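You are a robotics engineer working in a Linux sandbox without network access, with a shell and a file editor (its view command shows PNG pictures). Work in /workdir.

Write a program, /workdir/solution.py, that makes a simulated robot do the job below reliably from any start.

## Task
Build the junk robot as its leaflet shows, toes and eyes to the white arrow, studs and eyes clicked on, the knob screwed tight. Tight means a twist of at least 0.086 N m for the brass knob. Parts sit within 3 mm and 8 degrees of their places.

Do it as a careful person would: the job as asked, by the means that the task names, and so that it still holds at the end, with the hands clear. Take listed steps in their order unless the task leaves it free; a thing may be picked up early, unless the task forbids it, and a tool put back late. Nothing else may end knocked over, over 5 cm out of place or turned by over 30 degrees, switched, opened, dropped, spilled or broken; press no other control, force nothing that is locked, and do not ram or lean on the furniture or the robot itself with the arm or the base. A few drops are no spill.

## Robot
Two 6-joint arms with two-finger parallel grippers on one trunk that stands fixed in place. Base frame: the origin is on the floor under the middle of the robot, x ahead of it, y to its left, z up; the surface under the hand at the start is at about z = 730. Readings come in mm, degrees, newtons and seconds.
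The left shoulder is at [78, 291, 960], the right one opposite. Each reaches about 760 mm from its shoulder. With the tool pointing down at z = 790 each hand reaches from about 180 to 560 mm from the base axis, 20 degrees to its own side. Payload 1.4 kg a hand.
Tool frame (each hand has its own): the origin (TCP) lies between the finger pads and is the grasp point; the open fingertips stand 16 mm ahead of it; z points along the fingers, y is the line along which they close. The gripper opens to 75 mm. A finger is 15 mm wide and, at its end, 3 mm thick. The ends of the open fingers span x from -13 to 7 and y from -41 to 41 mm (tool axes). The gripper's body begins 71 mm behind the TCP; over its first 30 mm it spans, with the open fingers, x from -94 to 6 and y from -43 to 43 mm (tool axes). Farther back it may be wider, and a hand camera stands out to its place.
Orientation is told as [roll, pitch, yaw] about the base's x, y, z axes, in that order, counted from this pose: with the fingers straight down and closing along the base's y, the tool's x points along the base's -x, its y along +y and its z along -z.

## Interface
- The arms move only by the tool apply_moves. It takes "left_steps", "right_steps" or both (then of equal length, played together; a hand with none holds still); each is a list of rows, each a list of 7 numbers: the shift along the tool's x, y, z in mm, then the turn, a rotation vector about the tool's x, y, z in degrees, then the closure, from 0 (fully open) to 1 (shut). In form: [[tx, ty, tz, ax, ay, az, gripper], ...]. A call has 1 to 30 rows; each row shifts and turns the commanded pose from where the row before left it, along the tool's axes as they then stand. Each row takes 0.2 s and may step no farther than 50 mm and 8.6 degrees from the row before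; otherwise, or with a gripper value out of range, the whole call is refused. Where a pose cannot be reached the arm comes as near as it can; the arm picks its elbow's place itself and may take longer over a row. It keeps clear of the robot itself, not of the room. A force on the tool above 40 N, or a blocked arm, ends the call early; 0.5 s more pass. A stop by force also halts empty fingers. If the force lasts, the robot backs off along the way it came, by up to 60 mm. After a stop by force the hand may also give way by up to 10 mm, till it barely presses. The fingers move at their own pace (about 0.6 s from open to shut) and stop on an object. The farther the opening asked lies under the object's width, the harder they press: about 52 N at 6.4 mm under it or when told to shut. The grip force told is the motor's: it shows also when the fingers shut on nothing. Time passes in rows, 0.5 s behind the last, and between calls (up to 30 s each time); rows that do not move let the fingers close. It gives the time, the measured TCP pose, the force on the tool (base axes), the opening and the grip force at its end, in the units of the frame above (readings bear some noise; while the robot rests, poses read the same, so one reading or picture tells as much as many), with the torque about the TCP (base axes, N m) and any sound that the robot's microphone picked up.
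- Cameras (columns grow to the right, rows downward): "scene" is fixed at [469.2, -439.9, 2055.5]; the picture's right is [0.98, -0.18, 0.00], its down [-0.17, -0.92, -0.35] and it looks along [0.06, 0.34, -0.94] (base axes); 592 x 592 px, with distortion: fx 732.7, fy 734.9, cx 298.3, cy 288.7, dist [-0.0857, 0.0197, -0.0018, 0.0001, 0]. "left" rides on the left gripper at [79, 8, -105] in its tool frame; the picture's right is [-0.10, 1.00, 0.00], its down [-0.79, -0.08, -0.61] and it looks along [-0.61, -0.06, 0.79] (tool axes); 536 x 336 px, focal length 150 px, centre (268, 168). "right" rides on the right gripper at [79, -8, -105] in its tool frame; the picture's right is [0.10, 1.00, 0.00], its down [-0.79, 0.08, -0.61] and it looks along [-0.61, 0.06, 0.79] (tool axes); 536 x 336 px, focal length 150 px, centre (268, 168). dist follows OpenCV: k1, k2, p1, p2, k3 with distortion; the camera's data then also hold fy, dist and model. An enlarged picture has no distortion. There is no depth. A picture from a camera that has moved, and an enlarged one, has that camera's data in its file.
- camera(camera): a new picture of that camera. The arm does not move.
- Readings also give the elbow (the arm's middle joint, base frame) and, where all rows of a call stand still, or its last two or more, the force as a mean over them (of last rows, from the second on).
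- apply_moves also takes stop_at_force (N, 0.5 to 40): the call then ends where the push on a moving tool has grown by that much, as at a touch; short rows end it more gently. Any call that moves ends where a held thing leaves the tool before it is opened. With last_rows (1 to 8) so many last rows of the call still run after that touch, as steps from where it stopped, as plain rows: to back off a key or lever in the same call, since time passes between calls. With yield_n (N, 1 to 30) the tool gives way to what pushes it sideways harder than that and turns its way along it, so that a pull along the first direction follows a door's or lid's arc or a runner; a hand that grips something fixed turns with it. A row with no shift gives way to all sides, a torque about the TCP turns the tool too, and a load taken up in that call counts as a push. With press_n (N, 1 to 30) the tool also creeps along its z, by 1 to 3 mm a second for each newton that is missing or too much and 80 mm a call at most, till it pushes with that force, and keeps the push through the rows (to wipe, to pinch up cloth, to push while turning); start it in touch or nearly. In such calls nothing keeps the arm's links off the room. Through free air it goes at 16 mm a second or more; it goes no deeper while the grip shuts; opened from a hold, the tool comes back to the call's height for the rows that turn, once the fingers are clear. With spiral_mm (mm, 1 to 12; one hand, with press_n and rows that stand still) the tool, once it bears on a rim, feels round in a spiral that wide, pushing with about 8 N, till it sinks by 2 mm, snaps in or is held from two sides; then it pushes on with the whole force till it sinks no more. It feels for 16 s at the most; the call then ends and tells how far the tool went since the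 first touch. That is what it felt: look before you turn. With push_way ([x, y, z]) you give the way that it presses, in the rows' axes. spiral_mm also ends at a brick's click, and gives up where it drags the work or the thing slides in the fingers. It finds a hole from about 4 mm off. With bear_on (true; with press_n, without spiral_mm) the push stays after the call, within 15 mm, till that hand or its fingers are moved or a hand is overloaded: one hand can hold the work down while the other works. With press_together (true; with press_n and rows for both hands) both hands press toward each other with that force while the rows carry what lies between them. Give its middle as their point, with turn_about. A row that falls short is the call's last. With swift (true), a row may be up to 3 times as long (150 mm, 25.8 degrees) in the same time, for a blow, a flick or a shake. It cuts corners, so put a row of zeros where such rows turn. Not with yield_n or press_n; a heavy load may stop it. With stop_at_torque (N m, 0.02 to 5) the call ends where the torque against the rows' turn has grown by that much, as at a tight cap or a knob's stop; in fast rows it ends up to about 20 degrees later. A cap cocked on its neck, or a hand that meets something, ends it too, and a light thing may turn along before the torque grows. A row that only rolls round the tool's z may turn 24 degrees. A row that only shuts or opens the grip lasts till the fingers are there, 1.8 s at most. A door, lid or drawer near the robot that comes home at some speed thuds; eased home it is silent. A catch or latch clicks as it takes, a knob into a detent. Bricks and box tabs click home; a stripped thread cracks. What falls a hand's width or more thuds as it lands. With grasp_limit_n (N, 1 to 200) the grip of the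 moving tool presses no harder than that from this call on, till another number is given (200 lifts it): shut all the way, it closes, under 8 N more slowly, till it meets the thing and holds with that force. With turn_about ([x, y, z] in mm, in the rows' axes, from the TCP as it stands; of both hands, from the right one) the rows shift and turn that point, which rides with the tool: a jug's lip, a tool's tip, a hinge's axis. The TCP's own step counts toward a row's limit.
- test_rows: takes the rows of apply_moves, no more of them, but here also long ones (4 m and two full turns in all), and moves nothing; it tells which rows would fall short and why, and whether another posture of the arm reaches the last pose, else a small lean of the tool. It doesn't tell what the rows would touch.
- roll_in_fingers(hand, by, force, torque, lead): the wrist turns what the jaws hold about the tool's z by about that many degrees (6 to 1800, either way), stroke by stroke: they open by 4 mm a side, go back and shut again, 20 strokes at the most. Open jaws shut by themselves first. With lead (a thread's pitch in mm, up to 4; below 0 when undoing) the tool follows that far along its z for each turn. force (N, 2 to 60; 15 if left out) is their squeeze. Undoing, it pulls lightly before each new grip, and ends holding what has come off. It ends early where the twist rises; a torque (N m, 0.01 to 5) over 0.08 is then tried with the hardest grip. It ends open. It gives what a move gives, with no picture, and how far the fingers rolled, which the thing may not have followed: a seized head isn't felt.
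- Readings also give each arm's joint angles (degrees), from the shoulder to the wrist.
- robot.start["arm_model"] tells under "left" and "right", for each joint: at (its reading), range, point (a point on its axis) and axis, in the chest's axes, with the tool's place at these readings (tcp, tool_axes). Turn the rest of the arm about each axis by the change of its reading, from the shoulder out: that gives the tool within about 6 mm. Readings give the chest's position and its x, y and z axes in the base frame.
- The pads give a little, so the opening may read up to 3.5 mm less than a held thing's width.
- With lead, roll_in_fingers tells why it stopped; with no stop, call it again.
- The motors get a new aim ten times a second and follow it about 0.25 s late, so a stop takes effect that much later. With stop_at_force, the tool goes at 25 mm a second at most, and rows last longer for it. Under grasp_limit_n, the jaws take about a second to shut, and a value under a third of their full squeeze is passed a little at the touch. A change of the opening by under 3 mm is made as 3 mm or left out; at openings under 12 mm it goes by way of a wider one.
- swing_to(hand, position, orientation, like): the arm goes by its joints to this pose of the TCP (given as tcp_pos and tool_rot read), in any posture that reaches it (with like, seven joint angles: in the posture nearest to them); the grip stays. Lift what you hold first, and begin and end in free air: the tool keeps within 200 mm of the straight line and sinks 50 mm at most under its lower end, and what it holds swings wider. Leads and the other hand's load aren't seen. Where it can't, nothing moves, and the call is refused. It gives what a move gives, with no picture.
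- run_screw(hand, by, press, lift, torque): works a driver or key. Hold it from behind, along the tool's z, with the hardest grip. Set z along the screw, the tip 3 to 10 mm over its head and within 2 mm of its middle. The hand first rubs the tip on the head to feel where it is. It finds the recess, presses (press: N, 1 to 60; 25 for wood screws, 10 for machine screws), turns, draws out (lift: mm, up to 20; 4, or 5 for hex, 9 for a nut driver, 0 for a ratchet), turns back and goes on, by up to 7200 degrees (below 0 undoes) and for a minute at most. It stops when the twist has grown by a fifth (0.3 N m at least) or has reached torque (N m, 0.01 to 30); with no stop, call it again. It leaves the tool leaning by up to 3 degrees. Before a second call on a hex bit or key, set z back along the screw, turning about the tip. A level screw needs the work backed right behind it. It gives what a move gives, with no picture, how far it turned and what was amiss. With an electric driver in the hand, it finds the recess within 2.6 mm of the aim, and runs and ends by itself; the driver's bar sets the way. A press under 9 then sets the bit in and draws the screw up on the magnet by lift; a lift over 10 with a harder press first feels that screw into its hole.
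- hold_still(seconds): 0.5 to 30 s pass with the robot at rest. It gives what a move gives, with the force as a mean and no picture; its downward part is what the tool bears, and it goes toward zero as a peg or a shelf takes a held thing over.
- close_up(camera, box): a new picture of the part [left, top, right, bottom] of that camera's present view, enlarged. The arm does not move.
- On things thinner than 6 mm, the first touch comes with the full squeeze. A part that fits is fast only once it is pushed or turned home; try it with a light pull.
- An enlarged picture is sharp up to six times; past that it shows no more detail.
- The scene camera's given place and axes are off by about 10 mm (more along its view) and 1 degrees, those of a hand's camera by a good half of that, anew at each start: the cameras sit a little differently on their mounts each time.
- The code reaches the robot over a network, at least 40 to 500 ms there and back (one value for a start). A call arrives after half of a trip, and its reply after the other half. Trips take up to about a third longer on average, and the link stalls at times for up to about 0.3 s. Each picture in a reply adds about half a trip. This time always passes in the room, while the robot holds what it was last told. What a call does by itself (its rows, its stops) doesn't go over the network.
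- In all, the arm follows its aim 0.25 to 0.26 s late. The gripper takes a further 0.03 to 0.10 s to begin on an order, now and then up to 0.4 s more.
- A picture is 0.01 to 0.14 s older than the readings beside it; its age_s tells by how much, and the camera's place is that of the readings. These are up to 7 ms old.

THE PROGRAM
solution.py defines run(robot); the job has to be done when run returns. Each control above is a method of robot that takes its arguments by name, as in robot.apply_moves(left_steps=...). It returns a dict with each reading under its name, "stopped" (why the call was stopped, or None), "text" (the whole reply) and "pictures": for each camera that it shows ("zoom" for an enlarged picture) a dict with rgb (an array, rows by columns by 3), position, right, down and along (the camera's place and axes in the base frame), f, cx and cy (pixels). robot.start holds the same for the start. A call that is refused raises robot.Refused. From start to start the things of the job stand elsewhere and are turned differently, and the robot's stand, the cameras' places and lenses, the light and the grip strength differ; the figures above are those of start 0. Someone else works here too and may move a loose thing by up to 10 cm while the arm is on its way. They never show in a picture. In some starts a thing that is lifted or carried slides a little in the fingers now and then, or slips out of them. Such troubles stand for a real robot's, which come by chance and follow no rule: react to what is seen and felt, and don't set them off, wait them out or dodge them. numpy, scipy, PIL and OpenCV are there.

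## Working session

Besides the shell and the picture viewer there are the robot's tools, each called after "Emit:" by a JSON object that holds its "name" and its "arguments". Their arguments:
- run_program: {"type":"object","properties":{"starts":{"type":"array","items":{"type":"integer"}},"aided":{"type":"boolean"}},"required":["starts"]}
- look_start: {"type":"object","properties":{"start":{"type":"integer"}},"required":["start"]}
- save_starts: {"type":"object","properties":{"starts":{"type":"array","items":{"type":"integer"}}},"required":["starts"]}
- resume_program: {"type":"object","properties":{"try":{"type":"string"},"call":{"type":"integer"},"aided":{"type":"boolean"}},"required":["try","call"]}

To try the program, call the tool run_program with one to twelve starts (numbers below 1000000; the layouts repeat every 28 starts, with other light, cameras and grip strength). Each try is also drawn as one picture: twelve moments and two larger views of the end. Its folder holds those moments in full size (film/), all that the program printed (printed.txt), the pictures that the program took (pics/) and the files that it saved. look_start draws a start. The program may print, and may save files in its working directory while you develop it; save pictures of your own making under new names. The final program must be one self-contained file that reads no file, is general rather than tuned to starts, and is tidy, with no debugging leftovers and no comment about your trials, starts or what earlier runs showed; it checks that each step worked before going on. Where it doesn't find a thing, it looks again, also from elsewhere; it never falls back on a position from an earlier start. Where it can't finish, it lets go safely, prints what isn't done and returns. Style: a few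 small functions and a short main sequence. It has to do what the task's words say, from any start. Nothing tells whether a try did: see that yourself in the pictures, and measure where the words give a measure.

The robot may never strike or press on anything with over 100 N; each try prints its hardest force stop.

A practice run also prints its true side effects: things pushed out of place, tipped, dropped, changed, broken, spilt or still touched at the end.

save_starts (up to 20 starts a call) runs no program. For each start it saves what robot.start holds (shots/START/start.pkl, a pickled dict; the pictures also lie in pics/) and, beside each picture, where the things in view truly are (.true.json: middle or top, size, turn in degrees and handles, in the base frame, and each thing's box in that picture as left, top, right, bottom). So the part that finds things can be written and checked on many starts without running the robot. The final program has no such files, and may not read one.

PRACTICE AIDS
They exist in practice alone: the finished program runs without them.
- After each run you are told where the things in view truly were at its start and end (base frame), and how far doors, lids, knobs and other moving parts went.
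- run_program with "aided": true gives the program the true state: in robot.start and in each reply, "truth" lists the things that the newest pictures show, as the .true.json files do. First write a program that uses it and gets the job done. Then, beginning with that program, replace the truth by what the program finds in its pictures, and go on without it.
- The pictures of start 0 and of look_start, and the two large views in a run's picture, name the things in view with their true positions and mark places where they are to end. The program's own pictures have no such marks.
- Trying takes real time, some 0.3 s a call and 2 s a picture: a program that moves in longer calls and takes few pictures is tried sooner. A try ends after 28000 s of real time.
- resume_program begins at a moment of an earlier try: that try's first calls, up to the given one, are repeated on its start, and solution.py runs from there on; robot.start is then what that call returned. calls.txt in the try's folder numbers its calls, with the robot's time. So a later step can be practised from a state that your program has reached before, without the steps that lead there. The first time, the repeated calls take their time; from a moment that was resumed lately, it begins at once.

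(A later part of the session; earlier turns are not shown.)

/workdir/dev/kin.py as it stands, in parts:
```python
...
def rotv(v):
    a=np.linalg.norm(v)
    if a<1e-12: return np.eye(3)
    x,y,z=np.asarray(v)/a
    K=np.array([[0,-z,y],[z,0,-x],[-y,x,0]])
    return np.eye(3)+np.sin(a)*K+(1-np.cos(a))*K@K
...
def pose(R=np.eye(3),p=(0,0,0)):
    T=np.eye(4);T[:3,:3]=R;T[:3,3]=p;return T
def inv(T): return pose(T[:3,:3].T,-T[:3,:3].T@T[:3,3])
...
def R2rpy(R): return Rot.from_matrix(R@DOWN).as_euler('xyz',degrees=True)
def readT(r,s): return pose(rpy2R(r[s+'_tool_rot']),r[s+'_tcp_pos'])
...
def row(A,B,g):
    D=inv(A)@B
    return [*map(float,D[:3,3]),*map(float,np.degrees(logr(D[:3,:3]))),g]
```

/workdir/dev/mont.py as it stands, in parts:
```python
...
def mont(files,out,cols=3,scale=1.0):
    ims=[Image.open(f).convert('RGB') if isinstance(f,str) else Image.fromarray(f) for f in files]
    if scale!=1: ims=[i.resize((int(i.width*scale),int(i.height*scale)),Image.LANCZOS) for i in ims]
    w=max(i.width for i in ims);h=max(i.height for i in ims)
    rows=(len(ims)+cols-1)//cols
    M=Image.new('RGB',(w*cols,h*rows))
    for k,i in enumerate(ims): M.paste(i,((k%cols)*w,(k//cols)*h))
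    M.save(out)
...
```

View /workdir/tmp/a.png

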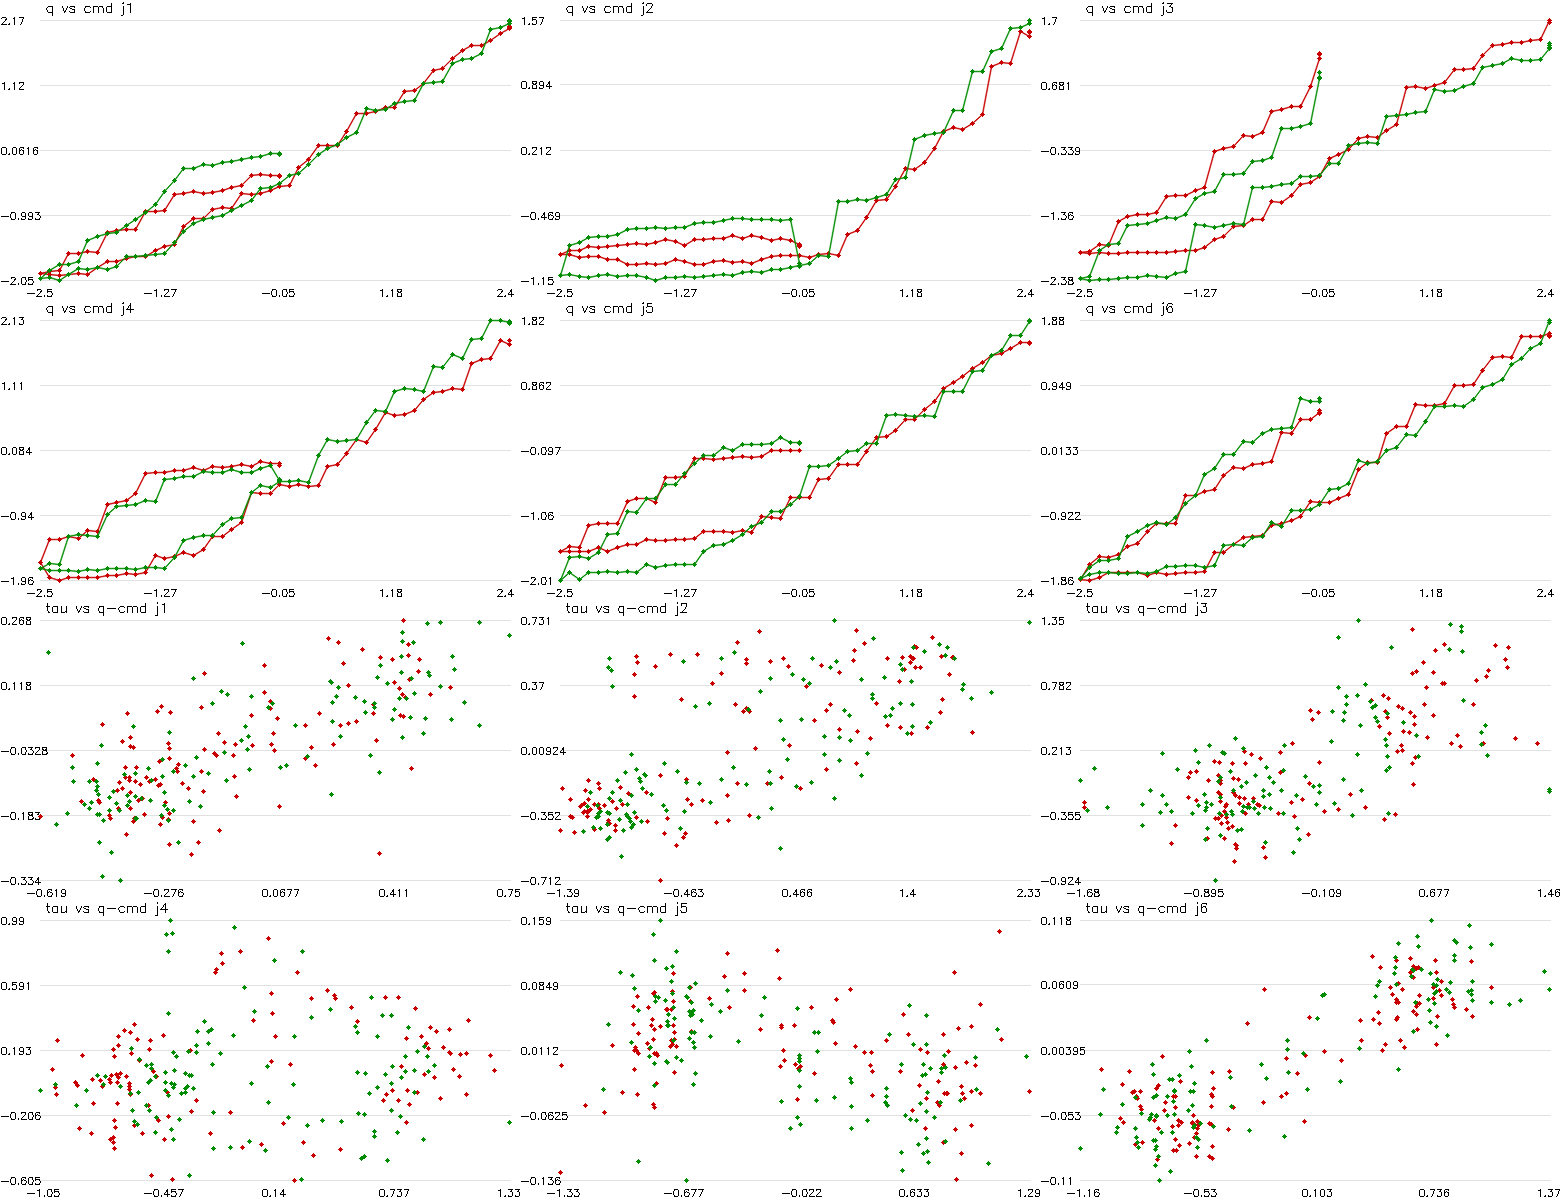

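```bash
cd /workdir && df -h . | tail -1
cat > dev/k2.py <<'EOF'
import numpy as np, cv2
from kin import rotv,logr,pose,inv,rpy2R,R2rpy,readT,row,Rot
SIGN={'left':1,'right':-1}
def Rz(a): return rotv([0,0,a])
def Ry(a): return rotv([0,a,0])
def Rx(a): return rotv([a,0,0])
def frames(side,a):
    T=pose(Rz(a[0]),[60,300*SIGN[side],960]);F=[T]
    for R,p in ((Ry(a[1]),[20,0,0]),(Ry(a[2]),[0,0,264]),(Ry(a[3]),[245,0,60]),(Rz(a[4]),[74,0,0]),(Rx(a[5]),[0,0,0]),(Ry(np.pi/2),[166.35,0,-44.05])):
        T=T@pose(R,p);F.append(T)
    return F
def fk(side,a): return frames(side,a)[-1]
def ik(side,T):
    x,y,z,p=T[:3].T
    w=p-166.35*z-44.05*x-[60,300*SIGN[side],960]
    a1=np.arctan2(w[1],w[0]);B=Rz(-a1);w=B@w;z=B@z;y=B@y
    pit=np.arctan2(-z[2],z[0]);a5=np.arcsin(z[1])
    yy=Rz(-a5)@Ry(-pit)@y;a6=np.arctan2(yy[2],yy[1])
    r,h=w[0]-20-74*np.cos(pit),w[2]+74*np.sin(pit)
    L=np.hypot(245,60);d=np.hypot(r,h)
    c=(264**2+d*d-L*L)/(2*264*d)
    if abs(c)>1: return None
    a2=np.pi/2-np.arctan2(h,r)-np.arccos(c)
    a3=np.pi/2-np.arccos((264**2+L*L-d*d)/(2*264*L))+np.arctan2(60,245)
    return np.array([a1,a2,a3,pit-a2-a3,a5,a6])
LO=np.radians([-140,-85,-58,-84,-84,-114]);HI=np.radians([140,115,82,84,84,114])
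def ok(a): return a is not None and (a>LO).all() and (a<HI).all()
def camT(p): return pose(Rot.from_matrix(np.array([p['right'],p['down'],p['along']]).T).as_matrix(),p['position'])
def proj(p,X,T=None):
    T=camT(p) if T is None else T
    c=(np.asarray(X,float)-T[:3,3])@T[:3,:3]; u=c[...,:2]/c[...,2:]
    if 'dist' in p:
        k1,k2,p1,p2,k3=p['dist'];r=(u**2).sum(-1,keepdims=True);u=u*(1+k1*r+k2*r*r)
    return u*[p['f'],p.get('fy',p['f'])]+[p['cx'],p['cy']]
EOF
cat > solution.py <<'EOF'
import sys,pickle; sys.path.insert(0,'/workdir/dev')
from k2 import *
def run(robot):
    S=('left','right'); st=robot.start
    A={'left':np.radians([75,-10,15,70,0,0]),'right':np.radians([-75,-10,15,70,0,0])}; P=dict(A)
    G={s:0 for s in S}
    M={s:inv(readT(st,s))@camT(st['pictures'][s]) for s in S}
    for s in S:
        A[s]=ik(s,readT(st,s)); T=fk(s,A[s]); robot.swing_to(hand=s,position=T[:3,3].tolist(),orientation=R2rpy(T[:3,:3]).tolist())
    def go(goal):
        n=1
        while True:
            rows={s+'_steps':[row(fk(s,A[s]+(goal[s]-A[s])*i/n),fk(s,A[s]+(goal[s]-A[s])*(i+1)/n),G[s]) for i in range(n)] for s in goal}
            R=np.vstack(list(rows.values()))
            if np.linalg.norm(R[:,:3],axis=1).max()<45 and np.linalg.norm(R[:,3:6],axis=1).max()<8: break
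            n+=1
        for i in range(0,n,30): r=robot.apply_moves(**{k:v[i:i+30] for k,v in rows.items()})
        if r['stopped']: print(r['stopped'])
        A.update(goal); return robot.hold_still(seconds=.5)
    go(P)
    out={'start':st,'tiles':[],'hand':[],'fing':[]}
    sc=robot.camera(camera='scene')['pictures']['scene']; out['scene']=sc
    c=np.array([t['centre'] for t in st['truth'] if t['name']=='spice tin'][0])-[589,77,18]+[440,70,0]
    pts=np.array([c+Rz(-np.pi/4)@[x,y,0] for x in range(-260,261,20) for y in range(-190,191,20)])
    uv=proj(sc,pts); uv=np.clip(uv,0,591); o=uv.min(0)
    for t in np.unique(((uv-o)//85).astype(int),axis=0):
        b=np.clip(o+t*85-7,0,592-100)
        r=robot.close_up(camera='scene',box=[*map(int,b),*map(int,b+100)]); out['tiles'].append((r['pictures']['zoom'],r['truth']))
    rng=np.random.default_rng(1)
    for s in S:
        n=0
        while n<26:
            a=rng.uniform(LO,HI); T=fk(s,a); C=T@M[s]
            if not(280<T[0,3]<520 and -120<T[1,3]<170 and 930<T[2,3]<1000 and C[2,3]>920 and T[2,2]<0.05): continue
            if frames(s,a)[4][0,3]+frames(s,a)[4][1,3]>680: continue
            aim=c+0.5*(C[:3,3]-c)*[1,1,0]
            cc=(aim-C[:3,3])@C[:3,:3]
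            u=proj(st['pictures'][s],aim,C)
            if cc[2]<0 or not(60<u[0]<476 and 30<u[1]<170): continue
            if min(min(fk(s,A[s]+(a-A[s])*k)[2,3],(fk(s,A[s]+(a-A[s])*k)@M[s])[2,3]) for k in np.linspace(0,1,10))<(915 if n else 935): continue
            r=go({s:a}); n+=1
            b=np.clip(u-[107,67],0,[536-214,336-134])
            z=robot.close_up(camera=s,box=[*map(int,b),*map(int,b+[214,134])])['pictures']['zoom']
            out['hand'].append((s,a,{k:v for k,v in r.items() if k not in('truth',)},z))
        go({s:ik(s,readT(st,s))})
        for g in (0,.3,.6,.8,1):
            G[s]=g; r=go({s:A[s]})
            out['fing'].append((s,r[s+'_finger_gap'],robot.close_up(camera=s,box=[268-80,140,268+80,240])['pictures']['zoom']))
        G[s]=0
        go({s:P[s]})
    pickle.dump(out,open('log.pkl','wb'))
EOF
cd dev; python3 -c "
from k2 import *
import pickle
st=pickle.load(open('../shots/0/start.pkl','rb'))
for s in SIGN:
    a=ik(s,readT(st,s));print(np.degrees(a),st[s+'_joint angles'],abs(fk(s,a)-readT(st,s)).max(), fk(s,np.radians([75*SIGN[s],-10,15,70,0,0]))[:3,3])
for k in range(14):
    st=pickle.load(open(f'../shots/{k}/start.pkl','rb'))
    print(k,*[np.r_[(M:=inv(readT(st,s))@camT(st['pictures'][s]))[:3,3],M[:3,2],st['pictures'][s]['f']].round(2).tolist() for s in SIGN],st['left_tcp_pos'],st['right_tcp_pos'])
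"
```

```text
/dev/vda        252G  1.4G   80G   2% /
[-28.27837523  11.4432333   -4.56382019  82.87805592  -0.88948309
 -27.78182867] [28.3, 11.5, 0.0, 85.4, 82.9, 89.1, 27.8] 5.684341886080802e-14 [ 122.92202903  534.82820926 1014.84652042]
[30.36024623 14.61849176 -7.65058995 82.96125248  0.53383519 29.36144895] [30.4, 14.6, 0.0, 82.4, 83.0, 89.5, 29.4] 1.1368683772161603e-13 [ 122.92202903 -534.82820926 1014.84652042]
0 [78.05, 7.77, -105.06, -0.61, -0.06, 0.79, 149.5] [80.01, -6.9, -104.69, -0.61, 0.06, 0.79, 149.5] [299.9, 144.7, 1008.8] [306.3, -128.9, 1005.1]
1 [79.76, 6.9, -105.2, -0.61, -0.06, 0.79, 149.5] [79.45, -7.04, -103.34, -0.61, 0.06, 0.79, 149.5] [334.4, 211.0, 959.9] [320.2, -82.5, 960.9]
2 [79.63, 8.58, -105.1, -0.61, -0.06, 0.79, 149.5] [79.57, -9.38, -104.69, -0.61, 0.06, 0.79, 149.5] [376.0, 190.4, 960.0] [313.7, -104.6, 960.2]
3 [80.16, 7.54, -105.08, -0.61, -0.06, 0.79, 149.5] [77.97, -8.01, -104.53, -0.61, 0.06, 0.79, 149.5] [316.5, 233.0, 959.8] [313.9, -103.9, 960.4]
4 [78.81, 8.42, -104.89, -0.61, -0.06, 0.79, 149.5] [79.76, -8.46, -104.55, -0.61, 0.06, 0.79, 149.5] [350.3, 179.8, 960.5] [314.5, -109.3, 960.7]
5 [78.33, 7.74, -105.38, -0.61, -0.06, 0.79, 149.5] [79.91, -7.46, -104.61, -0.61, 0.06, 0.79, 149.5] [261.0, 71.8, 1017.0] [306.7, -127.4, 984.1]
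6 [79.49, 8.67, -105.26, -0.61, -0.06, 0.79, 149.5] [80.03, -8.62, -104.39, -0.61, 0.06, 0.79, 149.5] [335.4, 206.6, 960.6] [317.1, -103.0, 960.7]
7 [79.79, 6.87, -105.19, -0.61, -0.06, 0.79, 149.5] [78.32, -7.33, -104.6, -0.61, 0.06, 0.79, 149.5] [307.8, 246.9, 1023.0] [269.0, -25.5, 988.1]
8 [79.19, 8.62, -105.24, -0.61, -0.06, 0.79, 149.5] [79.88, -8.57, -104.41, -0.61, 0.06, 0.79, 149.5] [312.5, 115.6, 996.4] [305.8, -126.5, 960.2]
9 [77.71, 7.65, -105.29, -0.61, -0.06, 0.79, 149.5] [80.26, -7.09, -104.31, -0.61, 0.06, 0.79, 149.5] [354.0, 178.3, 961.2] [350.5, -178.3, 960.4]
10 [79.78, 8.46, -105.31, -0.61, -0.06, 0.79, 149.5] [78.85, -8.94, -104.94, -0.61, 0.06, 0.79, 149.5] [297.3, 145.6, 960.5] [270.2, -446.7, 984.4]
11 [78.77, 8.43, -105.15, -0.61, -0.06, 0.79, 149.5] [80.17, -8.22, -104.57, -0.61, 0.06, 0.79, 149.5] [291.8, 162.5, 1019.7] [315.8, -103.5, 960.4]
12 [79.93, 7.85, -105.23, -0.61, -0.06, 0.79, 149.5] [78.61, -8.25, -104.61, -0.61, 0.06, 0.79, 149.5] [339.6, 203.5, 960.6] [265.2, -68.3, 1011.5]
13 [79.83, 7.25, -105.02, -0.61, -0.06, 0.79, 149.5] [78.51, -7.54, -104.88, -0.61, 0.06, 0.79, 149.5] [340.9, 337.2, 958.9] [268.2, -32.2, 961.3]
```

Emit:
{"name": "run_program", "arguments": {"starts": [0,1,4,7,9,12], "aided": true}}

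```text
start 0: the program ran to its end; ended at 278 s after 213 calls; force stops 0; side effects: none; picture: runs/006_start0/film.png
truly, at the start (base frame, mm): iron stand middle [527.0, 32.0, 791.0], turned -45.0 degrees; copper shoe middle [354.0, 74.0, 748.0], turned 114.0 degrees; red cotton reel middle [620.0, -73.0, 758.0], turned -46.0 degrees; china bead middle [343.0, -118.0, 737.0], turned -143.0 degrees; copper shoe middle [319.0, -8.0, 748.0], turned -26.0 degrees; red cotton reel middle [400.0, -66.0, 758.0], turned 38.0 degrees; china bead middle [450.0, -124.0, 749.0], turned -87.0 degrees; tea tin middle [414.0, 258.0, 824.0], turned 136.0 degrees; spring arm middle [553.0, -69.0, 748.0], turned 131.0 degrees; spring arm middle [739.0, -52.0, 748.0], turned -161.0 degrees; red cog middle [395.0, 45.0, 748.0], turned 138.0 degrees; collar cog middle [426.0, 122.0, 748.0], turned -45.0 degrees; spice tin middle [660.0, 7.0, 760.0], turned -45.0 degrees; bell dome middle [370.0, 175.0, 753.0], turned -45.0 degrees; blue bead middle [482.0, 124.0, 749.0], turned -31.0 degrees; shoulder stud middle [269.0, 78.0, 748.0], turned -45.0 degrees
truly, at the end (base frame, mm): iron stand middle [527.0, 32.0, 791.0], turned -45.0 degrees; copper shoe middle [354.0, 74.0, 748.0], turned 114.0 degrees; red cotton reel middle [620.0, -73.0, 758.0], turned -46.0 degrees; china bead middle [343.0, -118.0, 737.0], turned -143.0 degrees; copper shoe middle [319.0, -8.0, 748.0], turned -26.0 degrees; red cotton reel middle [400.0, -66.0, 758.0], turned 38.0 degrees; china bead middle [450.0, -124.0, 749.0], turned -87.0 degrees; tea tin middle [414.0, 258.0, 824.0], turned 136.0 degrees; spring arm middle [553.0, -69.0, 748.0], turned 131.0 degrees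; spring arm middle [739.0, -52.0, 748.0], turned -161.0 degrees; red cog middle [395.0, 45.0, 748.0], turned 138.0 degrees; collar cog middle [426.0, 122.0, 748.0], turned -45.0 degrees; spice tin middle [660.0, 7.0, 760.0], turned -45.0 degrees; bell dome middle [370.0, 175.0, 753.0], turned -45.0 degrees; blue bead middle [482.0, 124.0, 749.0], turned -31.0 degrees; shoulder stud middle [269.0, 78.0, 748.0], turned -45.0 degrees

start 1: the program ran to its end; ended at 393 s after 219 calls; force stops 0; side effects: none; picture: runs/006_start1/film.png
truly, at the start (base frame, mm): iron stand middle [456.0, 103.0, 791.0], turned -45.0 degrees; copper shoe middle [550.0, 166.0, 748.0], turned 138.0 degrees; red cotton reel middle [238.0, 90.0, 758.0], turned 51.0 degrees; china bead middle [478.0, -51.0, 749.0], turned 33.0 degrees; copper shoe middle [327.0, -57.0, 747.0], turned 157.0 degrees; red cotton reel middle [495.0, 208.0, 758.0], turned -95.0 degrees; china bead middle [342.0, 83.0, 749.0], turned 34.0 degrees; tea tin middle [357.0, 313.0, 824.0], turned 129.0 degrees; spring arm middle [633.0, 27.0, 748.0], turned -45.0 degrees; spring arm middle [668.0, -8.0, 748.0], turned -45.0 degrees; red cog middle [262.0, 189.0, 748.0], turned 113.0 degrees; collar cog middle [411.0, 209.0, 748.0], turned 57.0 degrees; spice tin middle [589.0, 77.0, 760.0], turned -45.0 degrees; bell dome middle [299.0, 245.0, 753.0], turned -45.0 degrees; blue bead middle [255.0, 7.0, 740.0], turned 158.0 degrees; shoulder stud middle [384.0, 32.0, 748.0], turned 15.0 degrees
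truly, at the end (base frame, mm): iron stand middle [456.0, 103.0, 791.0], turned -45.0 degrees; copper shoe middle [550.0, 166.0, 748.0], turned 138.0 degrees; red cotton reel middle [238.0, 90.0, 758.0], turned 51.0 degrees; china bead middle [478.0, -51.0, 749.0], turned 33.0 degrees; copper shoe middle [327.0, -57.0, 747.0], turned 157.0 degrees; red cotton reel middle [495.0, 208.0, 758.0], turned -95.0 degrees; china bead middle [342.0, 83.0, 749.0], turned 34.0 degrees; tea tin middle [357.0, 313.0, 824.0], turned 129.0 degrees; spring arm middle [633.0, 27.0, 748.0], turned -45.0 degrees; spring arm middle [668.0, -8.0, 748.0], turned -45.0 degrees; red cog middle [262.0, 189.0, 748.0], turned 113.0 degrees; collar cog middle [411.0, 209.0, 748.0], turned 57.0 degrees; spice tin middle [589.0, 77.0, 760.0], turned -45.0 degrees; bell dome middle [299.0, 245.0, 753.0], turned -45.0 degrees; blue bead middle [255.0, 7.0, 740.0], turned 158.0 degrees; shoulder stud middle [384.0, 32.0, 748.0], turned 15.0 degrees

start 4: the program ran to its end; ended at 316 s after 216 calls; force stops 0; side effects: none; picture: runs/006_start4/film.png
truly, at the start (base frame, mm): iron stand middle [437.0, 185.0, 791.0], turned -132.0 degrees; copper shoe middle [416.0, -75.0, 747.0], turned 129.0 degrees; red cotton reel middle [262.0, 177.0, 758.0], turned -144.0 degrees; china bead middle [355.0, 119.0, 749.0], turned 2.0 degrees; copper shoe middle [437.0, -5.0, 748.0], turned 80.0 degrees; red cotton reel middle [294.0, 75.0, 758.0], turned -126.0 degrees; china bead middle [578.0, 39.0, 749.0], turned -60.0 degrees; tea tin middle [382.0, 351.0, 824.0], turned -45.0 degrees; spring arm middle [649.0, 3.0, 744.0], turned -82.0 degrees; spring arm middle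 [525.0, 94.0, 748.0], turned -130.0 degrees; red cog middle [459.0, 66.0, 748.0], turned -134.0 degrees; collar cog middle [356.0, 264.0, 748.0], turned -45.0 degrees; spice tin middle [589.0, 148.0, 760.0], turned -45.0 degrees; bell dome middle [299.0, 316.0, 753.0], turned -45.0 degrees; blue bead middle [268.0, 243.0, 749.0], turned -134.0 degrees; shoulder stud middle [198.0, 219.0, 748.0], turned -45.0 degrees
truly, at the end (base frame, mm): iron stand middle [437.0, 185.0, 791.0], turned -132.0 degrees; copper shoe middle [416.0, -75.0, 747.0], turned 129.0 degrees; red cotton reel middle [262.0, 177.0, 758.0], turned -144.0 degrees; china bead middle [355.0, 119.0, 749.0], turned 2.0 degrees; copper shoe middle [437.0, -5.0, 748.0], turned 80.0 degrees; red cotton reel middle [294.0, 75.0, 758.0], turned -126.0 degrees; china bead middle [578.0, 39.0, 749.0], turned -60.0 degrees; tea tin middle [382.0, 351.0, 824.0], turned -45.0 degrees; spring arm middle [649.0, 3.0, 744.0], turned -82.0 degrees; spring arm middle [525.0, 94.0, 748.0], turned -130.0 degrees; red cog middle [459.0, 66.0, 748.0], turned -134.0 degrees; collar cog middle [356.0, 264.0, 748.0], turned -45.0 degrees; spice tin middle [589.0, 148.0, 760.0], turned -45.0 degrees; bell dome middle [299.0, 316.0, 753.0], turned -45.0 degrees; blue bead middle [268.0, 243.0, 749.0], turned -134.0 degrees; shoulder stud middle [198.0, 219.0, 748.0], turned -45.0 degrees

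start 7: the program ran to its end; ended at 289 s after 208 calls; force stops 0; side effects: none; picture: runs/006_start7/film.png
truly, at the start (base frame, mm): iron stand middle [439.0, 117.0, 791.0], turned -45.0 degrees; copper shoe middle [313.0, -51.0, 744.0], turned -100.0 degrees; red cotton reel middle [302.0, 105.0, 758.0], turned 166.0 degrees; china bead middle [304.0, 25.0, 749.0], turned -3.0 degrees; copper shoe middle [508.0, 204.0, 748.0], turned 138.0 degrees; red cotton reel middle [515.0, -55.0, 758.0], turned 93.0 degrees; china bead middle [366.0, 181.0, 749.0], turned -134.0 degrees; tea tin middle [364.0, 294.0, 824.0], turned -45.0 degrees; spring arm middle [521.0, 24.0, 748.0], turned 140.0 degrees; spring arm middle [617.0, -65.0, 743.0], turned -28.0 degrees; red cog middle [300.0, 179.0, 748.0], turned -48.0 degrees; collar cog middle [335.0, 64.0, 748.0], turned 15.0 degrees; spice tin middle [572.0, 93.0, 760.0], turned -45.0 degrees; bell dome middle [281.0, 259.0, 753.0], turned -45.0 degrees; blue bead middle [339.0, 151.0, 749.0], turned -114.0 degrees; shoulder stud middle [462.0, 242.0, 748.0], turned 126.0 degrees
truly, at the end (base frame, mm): iron stand middle [439.0, 117.0, 791.0], turned -45.0 degrees; copper shoe middle [313.0, -51.0, 744.0], turned -100.0 degrees; red cotton reel middle [302.0, 105.0, 758.0], turned 166.0 degrees; china bead middle [304.0, 25.0, 749.0], turned -3.0 degrees; copper shoe middle [508.0, 204.0, 748.0], turned 138.0 degrees; red cotton reel middle [515.0, -55.0, 758.0], turned 93.0 degrees; china bead middle [366.0, 181.0, 749.0], turned -134.0 degrees; tea tin middle [364.0, 294.0, 824.0], turned -45.0 degrees; spring arm middle [521.0, 24.0, 748.0], turned 140.0 degrees; spring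 arm middle [617.0, -65.0, 743.0], turned -28.0 degrees; red cog middle [300.0, 179.0, 748.0], turned -48.0 degrees; collar cog middle [335.0, 64.0, 748.0], turned 15.0 degrees; spice tin middle [572.0, 93.0, 760.0], turned -45.0 degrees; bell dome middle [281.0, 259.0, 753.0], turned -45.0 degrees; blue bead middle [339.0, 151.0, 749.0], turned -114.0 degrees; shoulder stud middle [462.0, 242.0, 748.0], turned 126.0 degrees

start 9: the program ran to its end; ended at 300 s after 214 calls; force stops 0; side effects: none; picture: runs/006_start9/film.png
truly, at the start (base frame, mm): iron stand middle [444.0, 118.0, 791.0], turned -44.0 degrees; copper shoe middle [233.0, 34.0, 745.0], turned -37.0 degrees; red cotton reel middle [392.0, 197.0, 758.0], turned -131.0 degrees; china bead middle [226.0, 135.0, 749.0], turned 162.0 degrees; copper shoe middle [499.0, -132.0, 748.0], turned 91.0 degrees; red cotton reel middle [342.0, -115.0, 743.0], turned 136.0 degrees; china bead middle [298.0, 143.0, 749.0], turned -46.0 degrees; tea tin middle [366.0, 294.0, 824.0], turned -44.0 degrees; spring arm middle [430.0, -45.0, 748.0], turned -21.0 degrees; spring arm middle [659.0, 23.0, 748.0], turned 143.0 degrees; red cog middle [508.0, 21.0, 748.0], turned -23.0 degrees; collar cog middle [313.0, 207.0, 748.0], turned -20.0 degrees; spice tin middle [578.0, 95.0, 760.0], turned -44.0 degrees; bell dome middle [284.0, 258.0, 753.0], turned -44.0 degrees; blue bead middle [273.0, 12.0, 749.0], turned -75.0 degrees; shoulder stud middle [264.0, 104.0, 748.0], turned 163.0 degrees
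truly, at the end (base frame, mm): iron stand middle [444.0, 118.0, 791.0], turned -44.0 degrees; copper shoe middle [233.0, 34.0, 745.0], turned -37.0 degrees; red cotton reel middle [392.0, 197.0, 758.0], turned -131.0 degrees; china bead middle [226.0, 135.0, 749.0], turned 162.0 degrees; copper shoe middle [499.0, -132.0, 748.0], turned 91.0 degrees; red cotton reel middle [342.0, -115.0, 743.0], turned 136.0 degrees; china bead middle [298.0, 143.0, 749.0], turned -46.0 degrees; tea tin middle [366.0, 294.0, 824.0], turned -44.0 degrees; spring arm middle [430.0, -45.0, 748.0], turned -21.0 degrees; spring arm middle [659.0, 23.0, 748.0], turned 143.0 degrees; red cog middle [508.0, 21.0, 748.0], turned -23.0 degrees; collar cog middle [313.0, 207.0, 748.0], turned -20.0 degrees; spice tin middle [578.0, 95.0, 760.0], turned -44.0 degrees; bell dome middle [284.0, 258.0, 753.0], turned -44.0 degrees; blue bead middle [273.0, 12.0, 749.0], turned -75.0 degrees; shoulder stud middle [264.0, 104.0, 748.0], turned 163.0 degrees

start 12: the program ran to its end; ended at 291 s after 217 calls; force stops 0; side effects: none; picture: runs/006_start12/film.png
truly, at the start (base frame, mm): iron stand middle [473.0, 153.0, 791.0], turned 56.0 degrees; copper shoe middle [352.0, -75.0, 748.0], turned -143.0 degrees; red cotton reel middle [422.0, 49.0, 758.0], turned -31.0 degrees; china bead middle [366.0, 98.0, 749.0], turned -169.0 degrees; copper shoe middle [320.0, 15.0, 748.0], turned -79.0 degrees; red cotton reel middle [586.0, -6.0, 758.0], turned 39.0 degrees; china bead middle [488.0, -91.0, 749.0], turned 148.0 degrees; tea tin middle [350.0, 340.0, 824.0], turned 118.0 degrees; spring arm middle [645.0, -51.0, 746.0], turned 92.0 degrees; spring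 arm middle [723.0, 7.0, 736.0], turned 142.0 degrees; red cog middle [549.0, 33.0, 748.0], turned 121.0 degrees; collar cog middle [280.0, 82.0, 748.0], turned -72.0 degrees; spice tin middle [589.0, 77.0, 760.0], turned -45.0 degrees; bell dome middle [299.0, 245.0, 753.0], turned -45.0 degrees; blue bead middle [240.0, 43.0, 749.0], turned -83.0 degrees; shoulder stud middle [252.0, 185.0, 748.0], turned -145.0 degrees
truly, at the end (base frame, mm): iron stand middle [473.0, 153.0, 791.0], turned 56.0 degrees; copper shoe middle [352.0, -75.0, 748.0], turned -143.0 degrees; red cotton reel middle [422.0, 49.0, 758.0], turned -31.0 degrees; china bead middle [366.0, 98.0, 749.0], turned -169.0 degrees; copper shoe middle [320.0, 15.0, 748.0], turned -79.0 degrees; red cotton reel middle [586.0, -6.0, 758.0], turned 39.0 degrees; china bead middle [488.0, -91.0, 749.0], turned 148.0 degrees; tea tin middle [350.0, 340.0, 824.0], turned 118.0 degrees; spring arm middle [645.0, -51.0, 746.0], turned 92.0 degrees; spring arm middle [723.0, 7.0, 736.0], turned 142.0 degrees; red cog middle [549.0, 33.0, 748.0], turned 121.0 degrees; collar cog middle [280.0, 82.0, 748.0], turned -72.0 degrees; spice tin middle [589.0, 77.0, 760.0], turned -45.0 degrees; bell dome middle [299.0, 245.0, 753.0], turned -45.0 degrees; blue bead middle [240.0, 43.0, 749.0], turned -83.0 degrees; shoulder stud middle [252.0, 185.0, 748.0], turned -145.0 degrees
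```

```bash
cd /workdir; ls -l --time-style=full-iso runs/006*/{solution.py,log.pkl} | cut -c 25-
```

```text
 51567680 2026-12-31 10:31:28.005405520 +0000 runs/006_start0/log.pkl
     2867 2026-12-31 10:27:20.150532692 +0000 runs/006_start0/solution.py
 57892029 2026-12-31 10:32:35.845408381 +0000 runs/006_start1/log.pkl
     2867 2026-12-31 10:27:19.983435102 +0000 runs/006_start1/solution.py
 55783861 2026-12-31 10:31:39.769406016 +0000 runs/006_start12/log.pkl
     2867 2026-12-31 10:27:19.768148118 +0000 runs/006_start12/solution.py
 54729777 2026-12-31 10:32:12.649407403 +0000 runs/006_start4/log.pkl
     2867 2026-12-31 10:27:38.047363192 +0000 runs/006_start4/solution.py
 46300939 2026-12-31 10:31:41.897406105 +0000 runs/006_start7/log.pkl
     2867 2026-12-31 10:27:20.061152868 +0000 runs/006_start7/solution.py
 52621709 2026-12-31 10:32:04.249407048 +0000 runs/006_start9/log.pkl
     2867 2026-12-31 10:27:37.289026580 +0000 runs/006_start9/solution.py
```

```bash
cd /workdir/dev && cat > an2.py <<'EOF'
import pickle
from k2 import *; from mont import mont
ims=[]
seen=set()
for k in (0,1,4,7,9,12):
    L=pickle.load(open(f'../runs/006_start{k}/log.pkl','rb'))
    tr={(t['name'],tuple(t['centre'])):t for p,T in L['tiles'] for t in T}
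    for (n,c),t in sorted(tr.items()):
        if n not in seen or any(w in n for w in('eye','knob','stud')) and t['tilt'] not in(0,): print(k,t); seen.add(n)
    c=np.array([t['centre'] for t in L['start']['truth'] if t['name']=='spice tin'][0])-[589,77,18]+[440,70,0]
    s=1.5
    X,Y=np.meshgrid(np.arange(-280,280,1/s),np.arange(200,-200,-1/s))
    P=c+np.dstack([X,Y,0*X])@Rz(-np.pi/4).T
    O=np.zeros(X.shape+(3,),np.uint8)
    for p,T in L['tiles']:
        uv=proj(p,P).astype(np.float32)-.5
        m=(uv>3).all(-1)&(uv<588).all(-1)
        O[m]=cv2.remap(cv2.GaussianBlur(p['rgb'],(0,0),.8),uv[...,0],uv[...,1],cv2.INTER_LINEAR)[m]
    ims.append(O)
mont(ims,'../tmp/a.png',2)
EOF
python3 an2.py
```

```text
0 {'name': 'bell dome', 'centre': [370.0, 175.0, 753.0], 'size': [44.0, 44.0, 22.0], 'yaw': -45.0, 'tilt': 0, 'foot_top_z': [742.0, 764.0]}
0 {'name': 'blue bead', 'centre': [482.0, 124.0, 749.0], 'size': [19.0, 19.0, 14.0], 'yaw': -31.0, 'tilt': 0, 'foot_top_z': [742.0, 756.0]}
0 {'name': 'china bead', 'centre': [343.0, -118.0, 737.0], 'size': [22.0, 22.0, 14.0], 'yaw': -143.0, 'tilt': 180, 'foot_top_z': [730.0, 744.0]}
0 {'name': 'collar cog', 'centre': [426.0, 122.0, 748.0], 'size': [33.0, 33.0, 12.0], 'yaw': -45.0, 'tilt': 0, 'foot_top_z': [742.0, 754.0]}
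0 {'name': 'copper shoe', 'centre': [319.0, -8.0, 748.0], 'size': [25.0, 46.0, 12.0], 'yaw': -26.0, 'tilt': 0, 'foot_top_z': [742.0, 754.0]}
0 {'name': 'iron stand', 'centre': [527.0, 32.0, 791.0], 'size': [124.0, 124.0, 98.0], 'yaw': -45.0, 'tilt': 0, 'foot_top_z': [742.0, 840.0]}
0 {'name': 'red cog', 'centre': [395.0, 45.0, 748.0], 'size': [31.0, 31.0, 12.0], 'yaw': 138.0, 'tilt': 0, 'foot_top_z': [742.0, 754.0]}
0 {'name': 'red cotton reel', 'centre': [400.0, -66.0, 758.0], 'size': [26.0, 26.0, 32.0], 'yaw': 38.0, 'tilt': 0, 'foot_top_z': [742.0, 774.0]}
0 {'name': 'shoulder stud', 'centre': [269.0, 78.0, 748.0], 'size': [15.0, 15.0, 12.0], 'yaw': -45.0, 'tilt': 0, 'foot_top_z': [742.0, 754.0]}
0 {'name': 'spice tin', 'centre': [660.0, 7.0, 760.0], 'size': [50.0, 36.0, 43.0], 'yaw': -45.0, 'tilt': 90, 'foot_top_z': [742.0, 778.0]}
0 {'name': 'spring arm', 'centre': [553.0, -69.0, 748.0], 'size': [18.0, 85.0, 12.0], 'yaw': 131.0, 'tilt': 0, 'foot_top_z': [742.0, 754.0]}
0 {'name': 'tea tin', 'centre': [414.0, 258.0, 824.0], 'size': [114.0, 60.0, 164.0], 'yaw': 136.0, 'tilt': 0, 'foot_top_z': [742.0, 906.0]}
```

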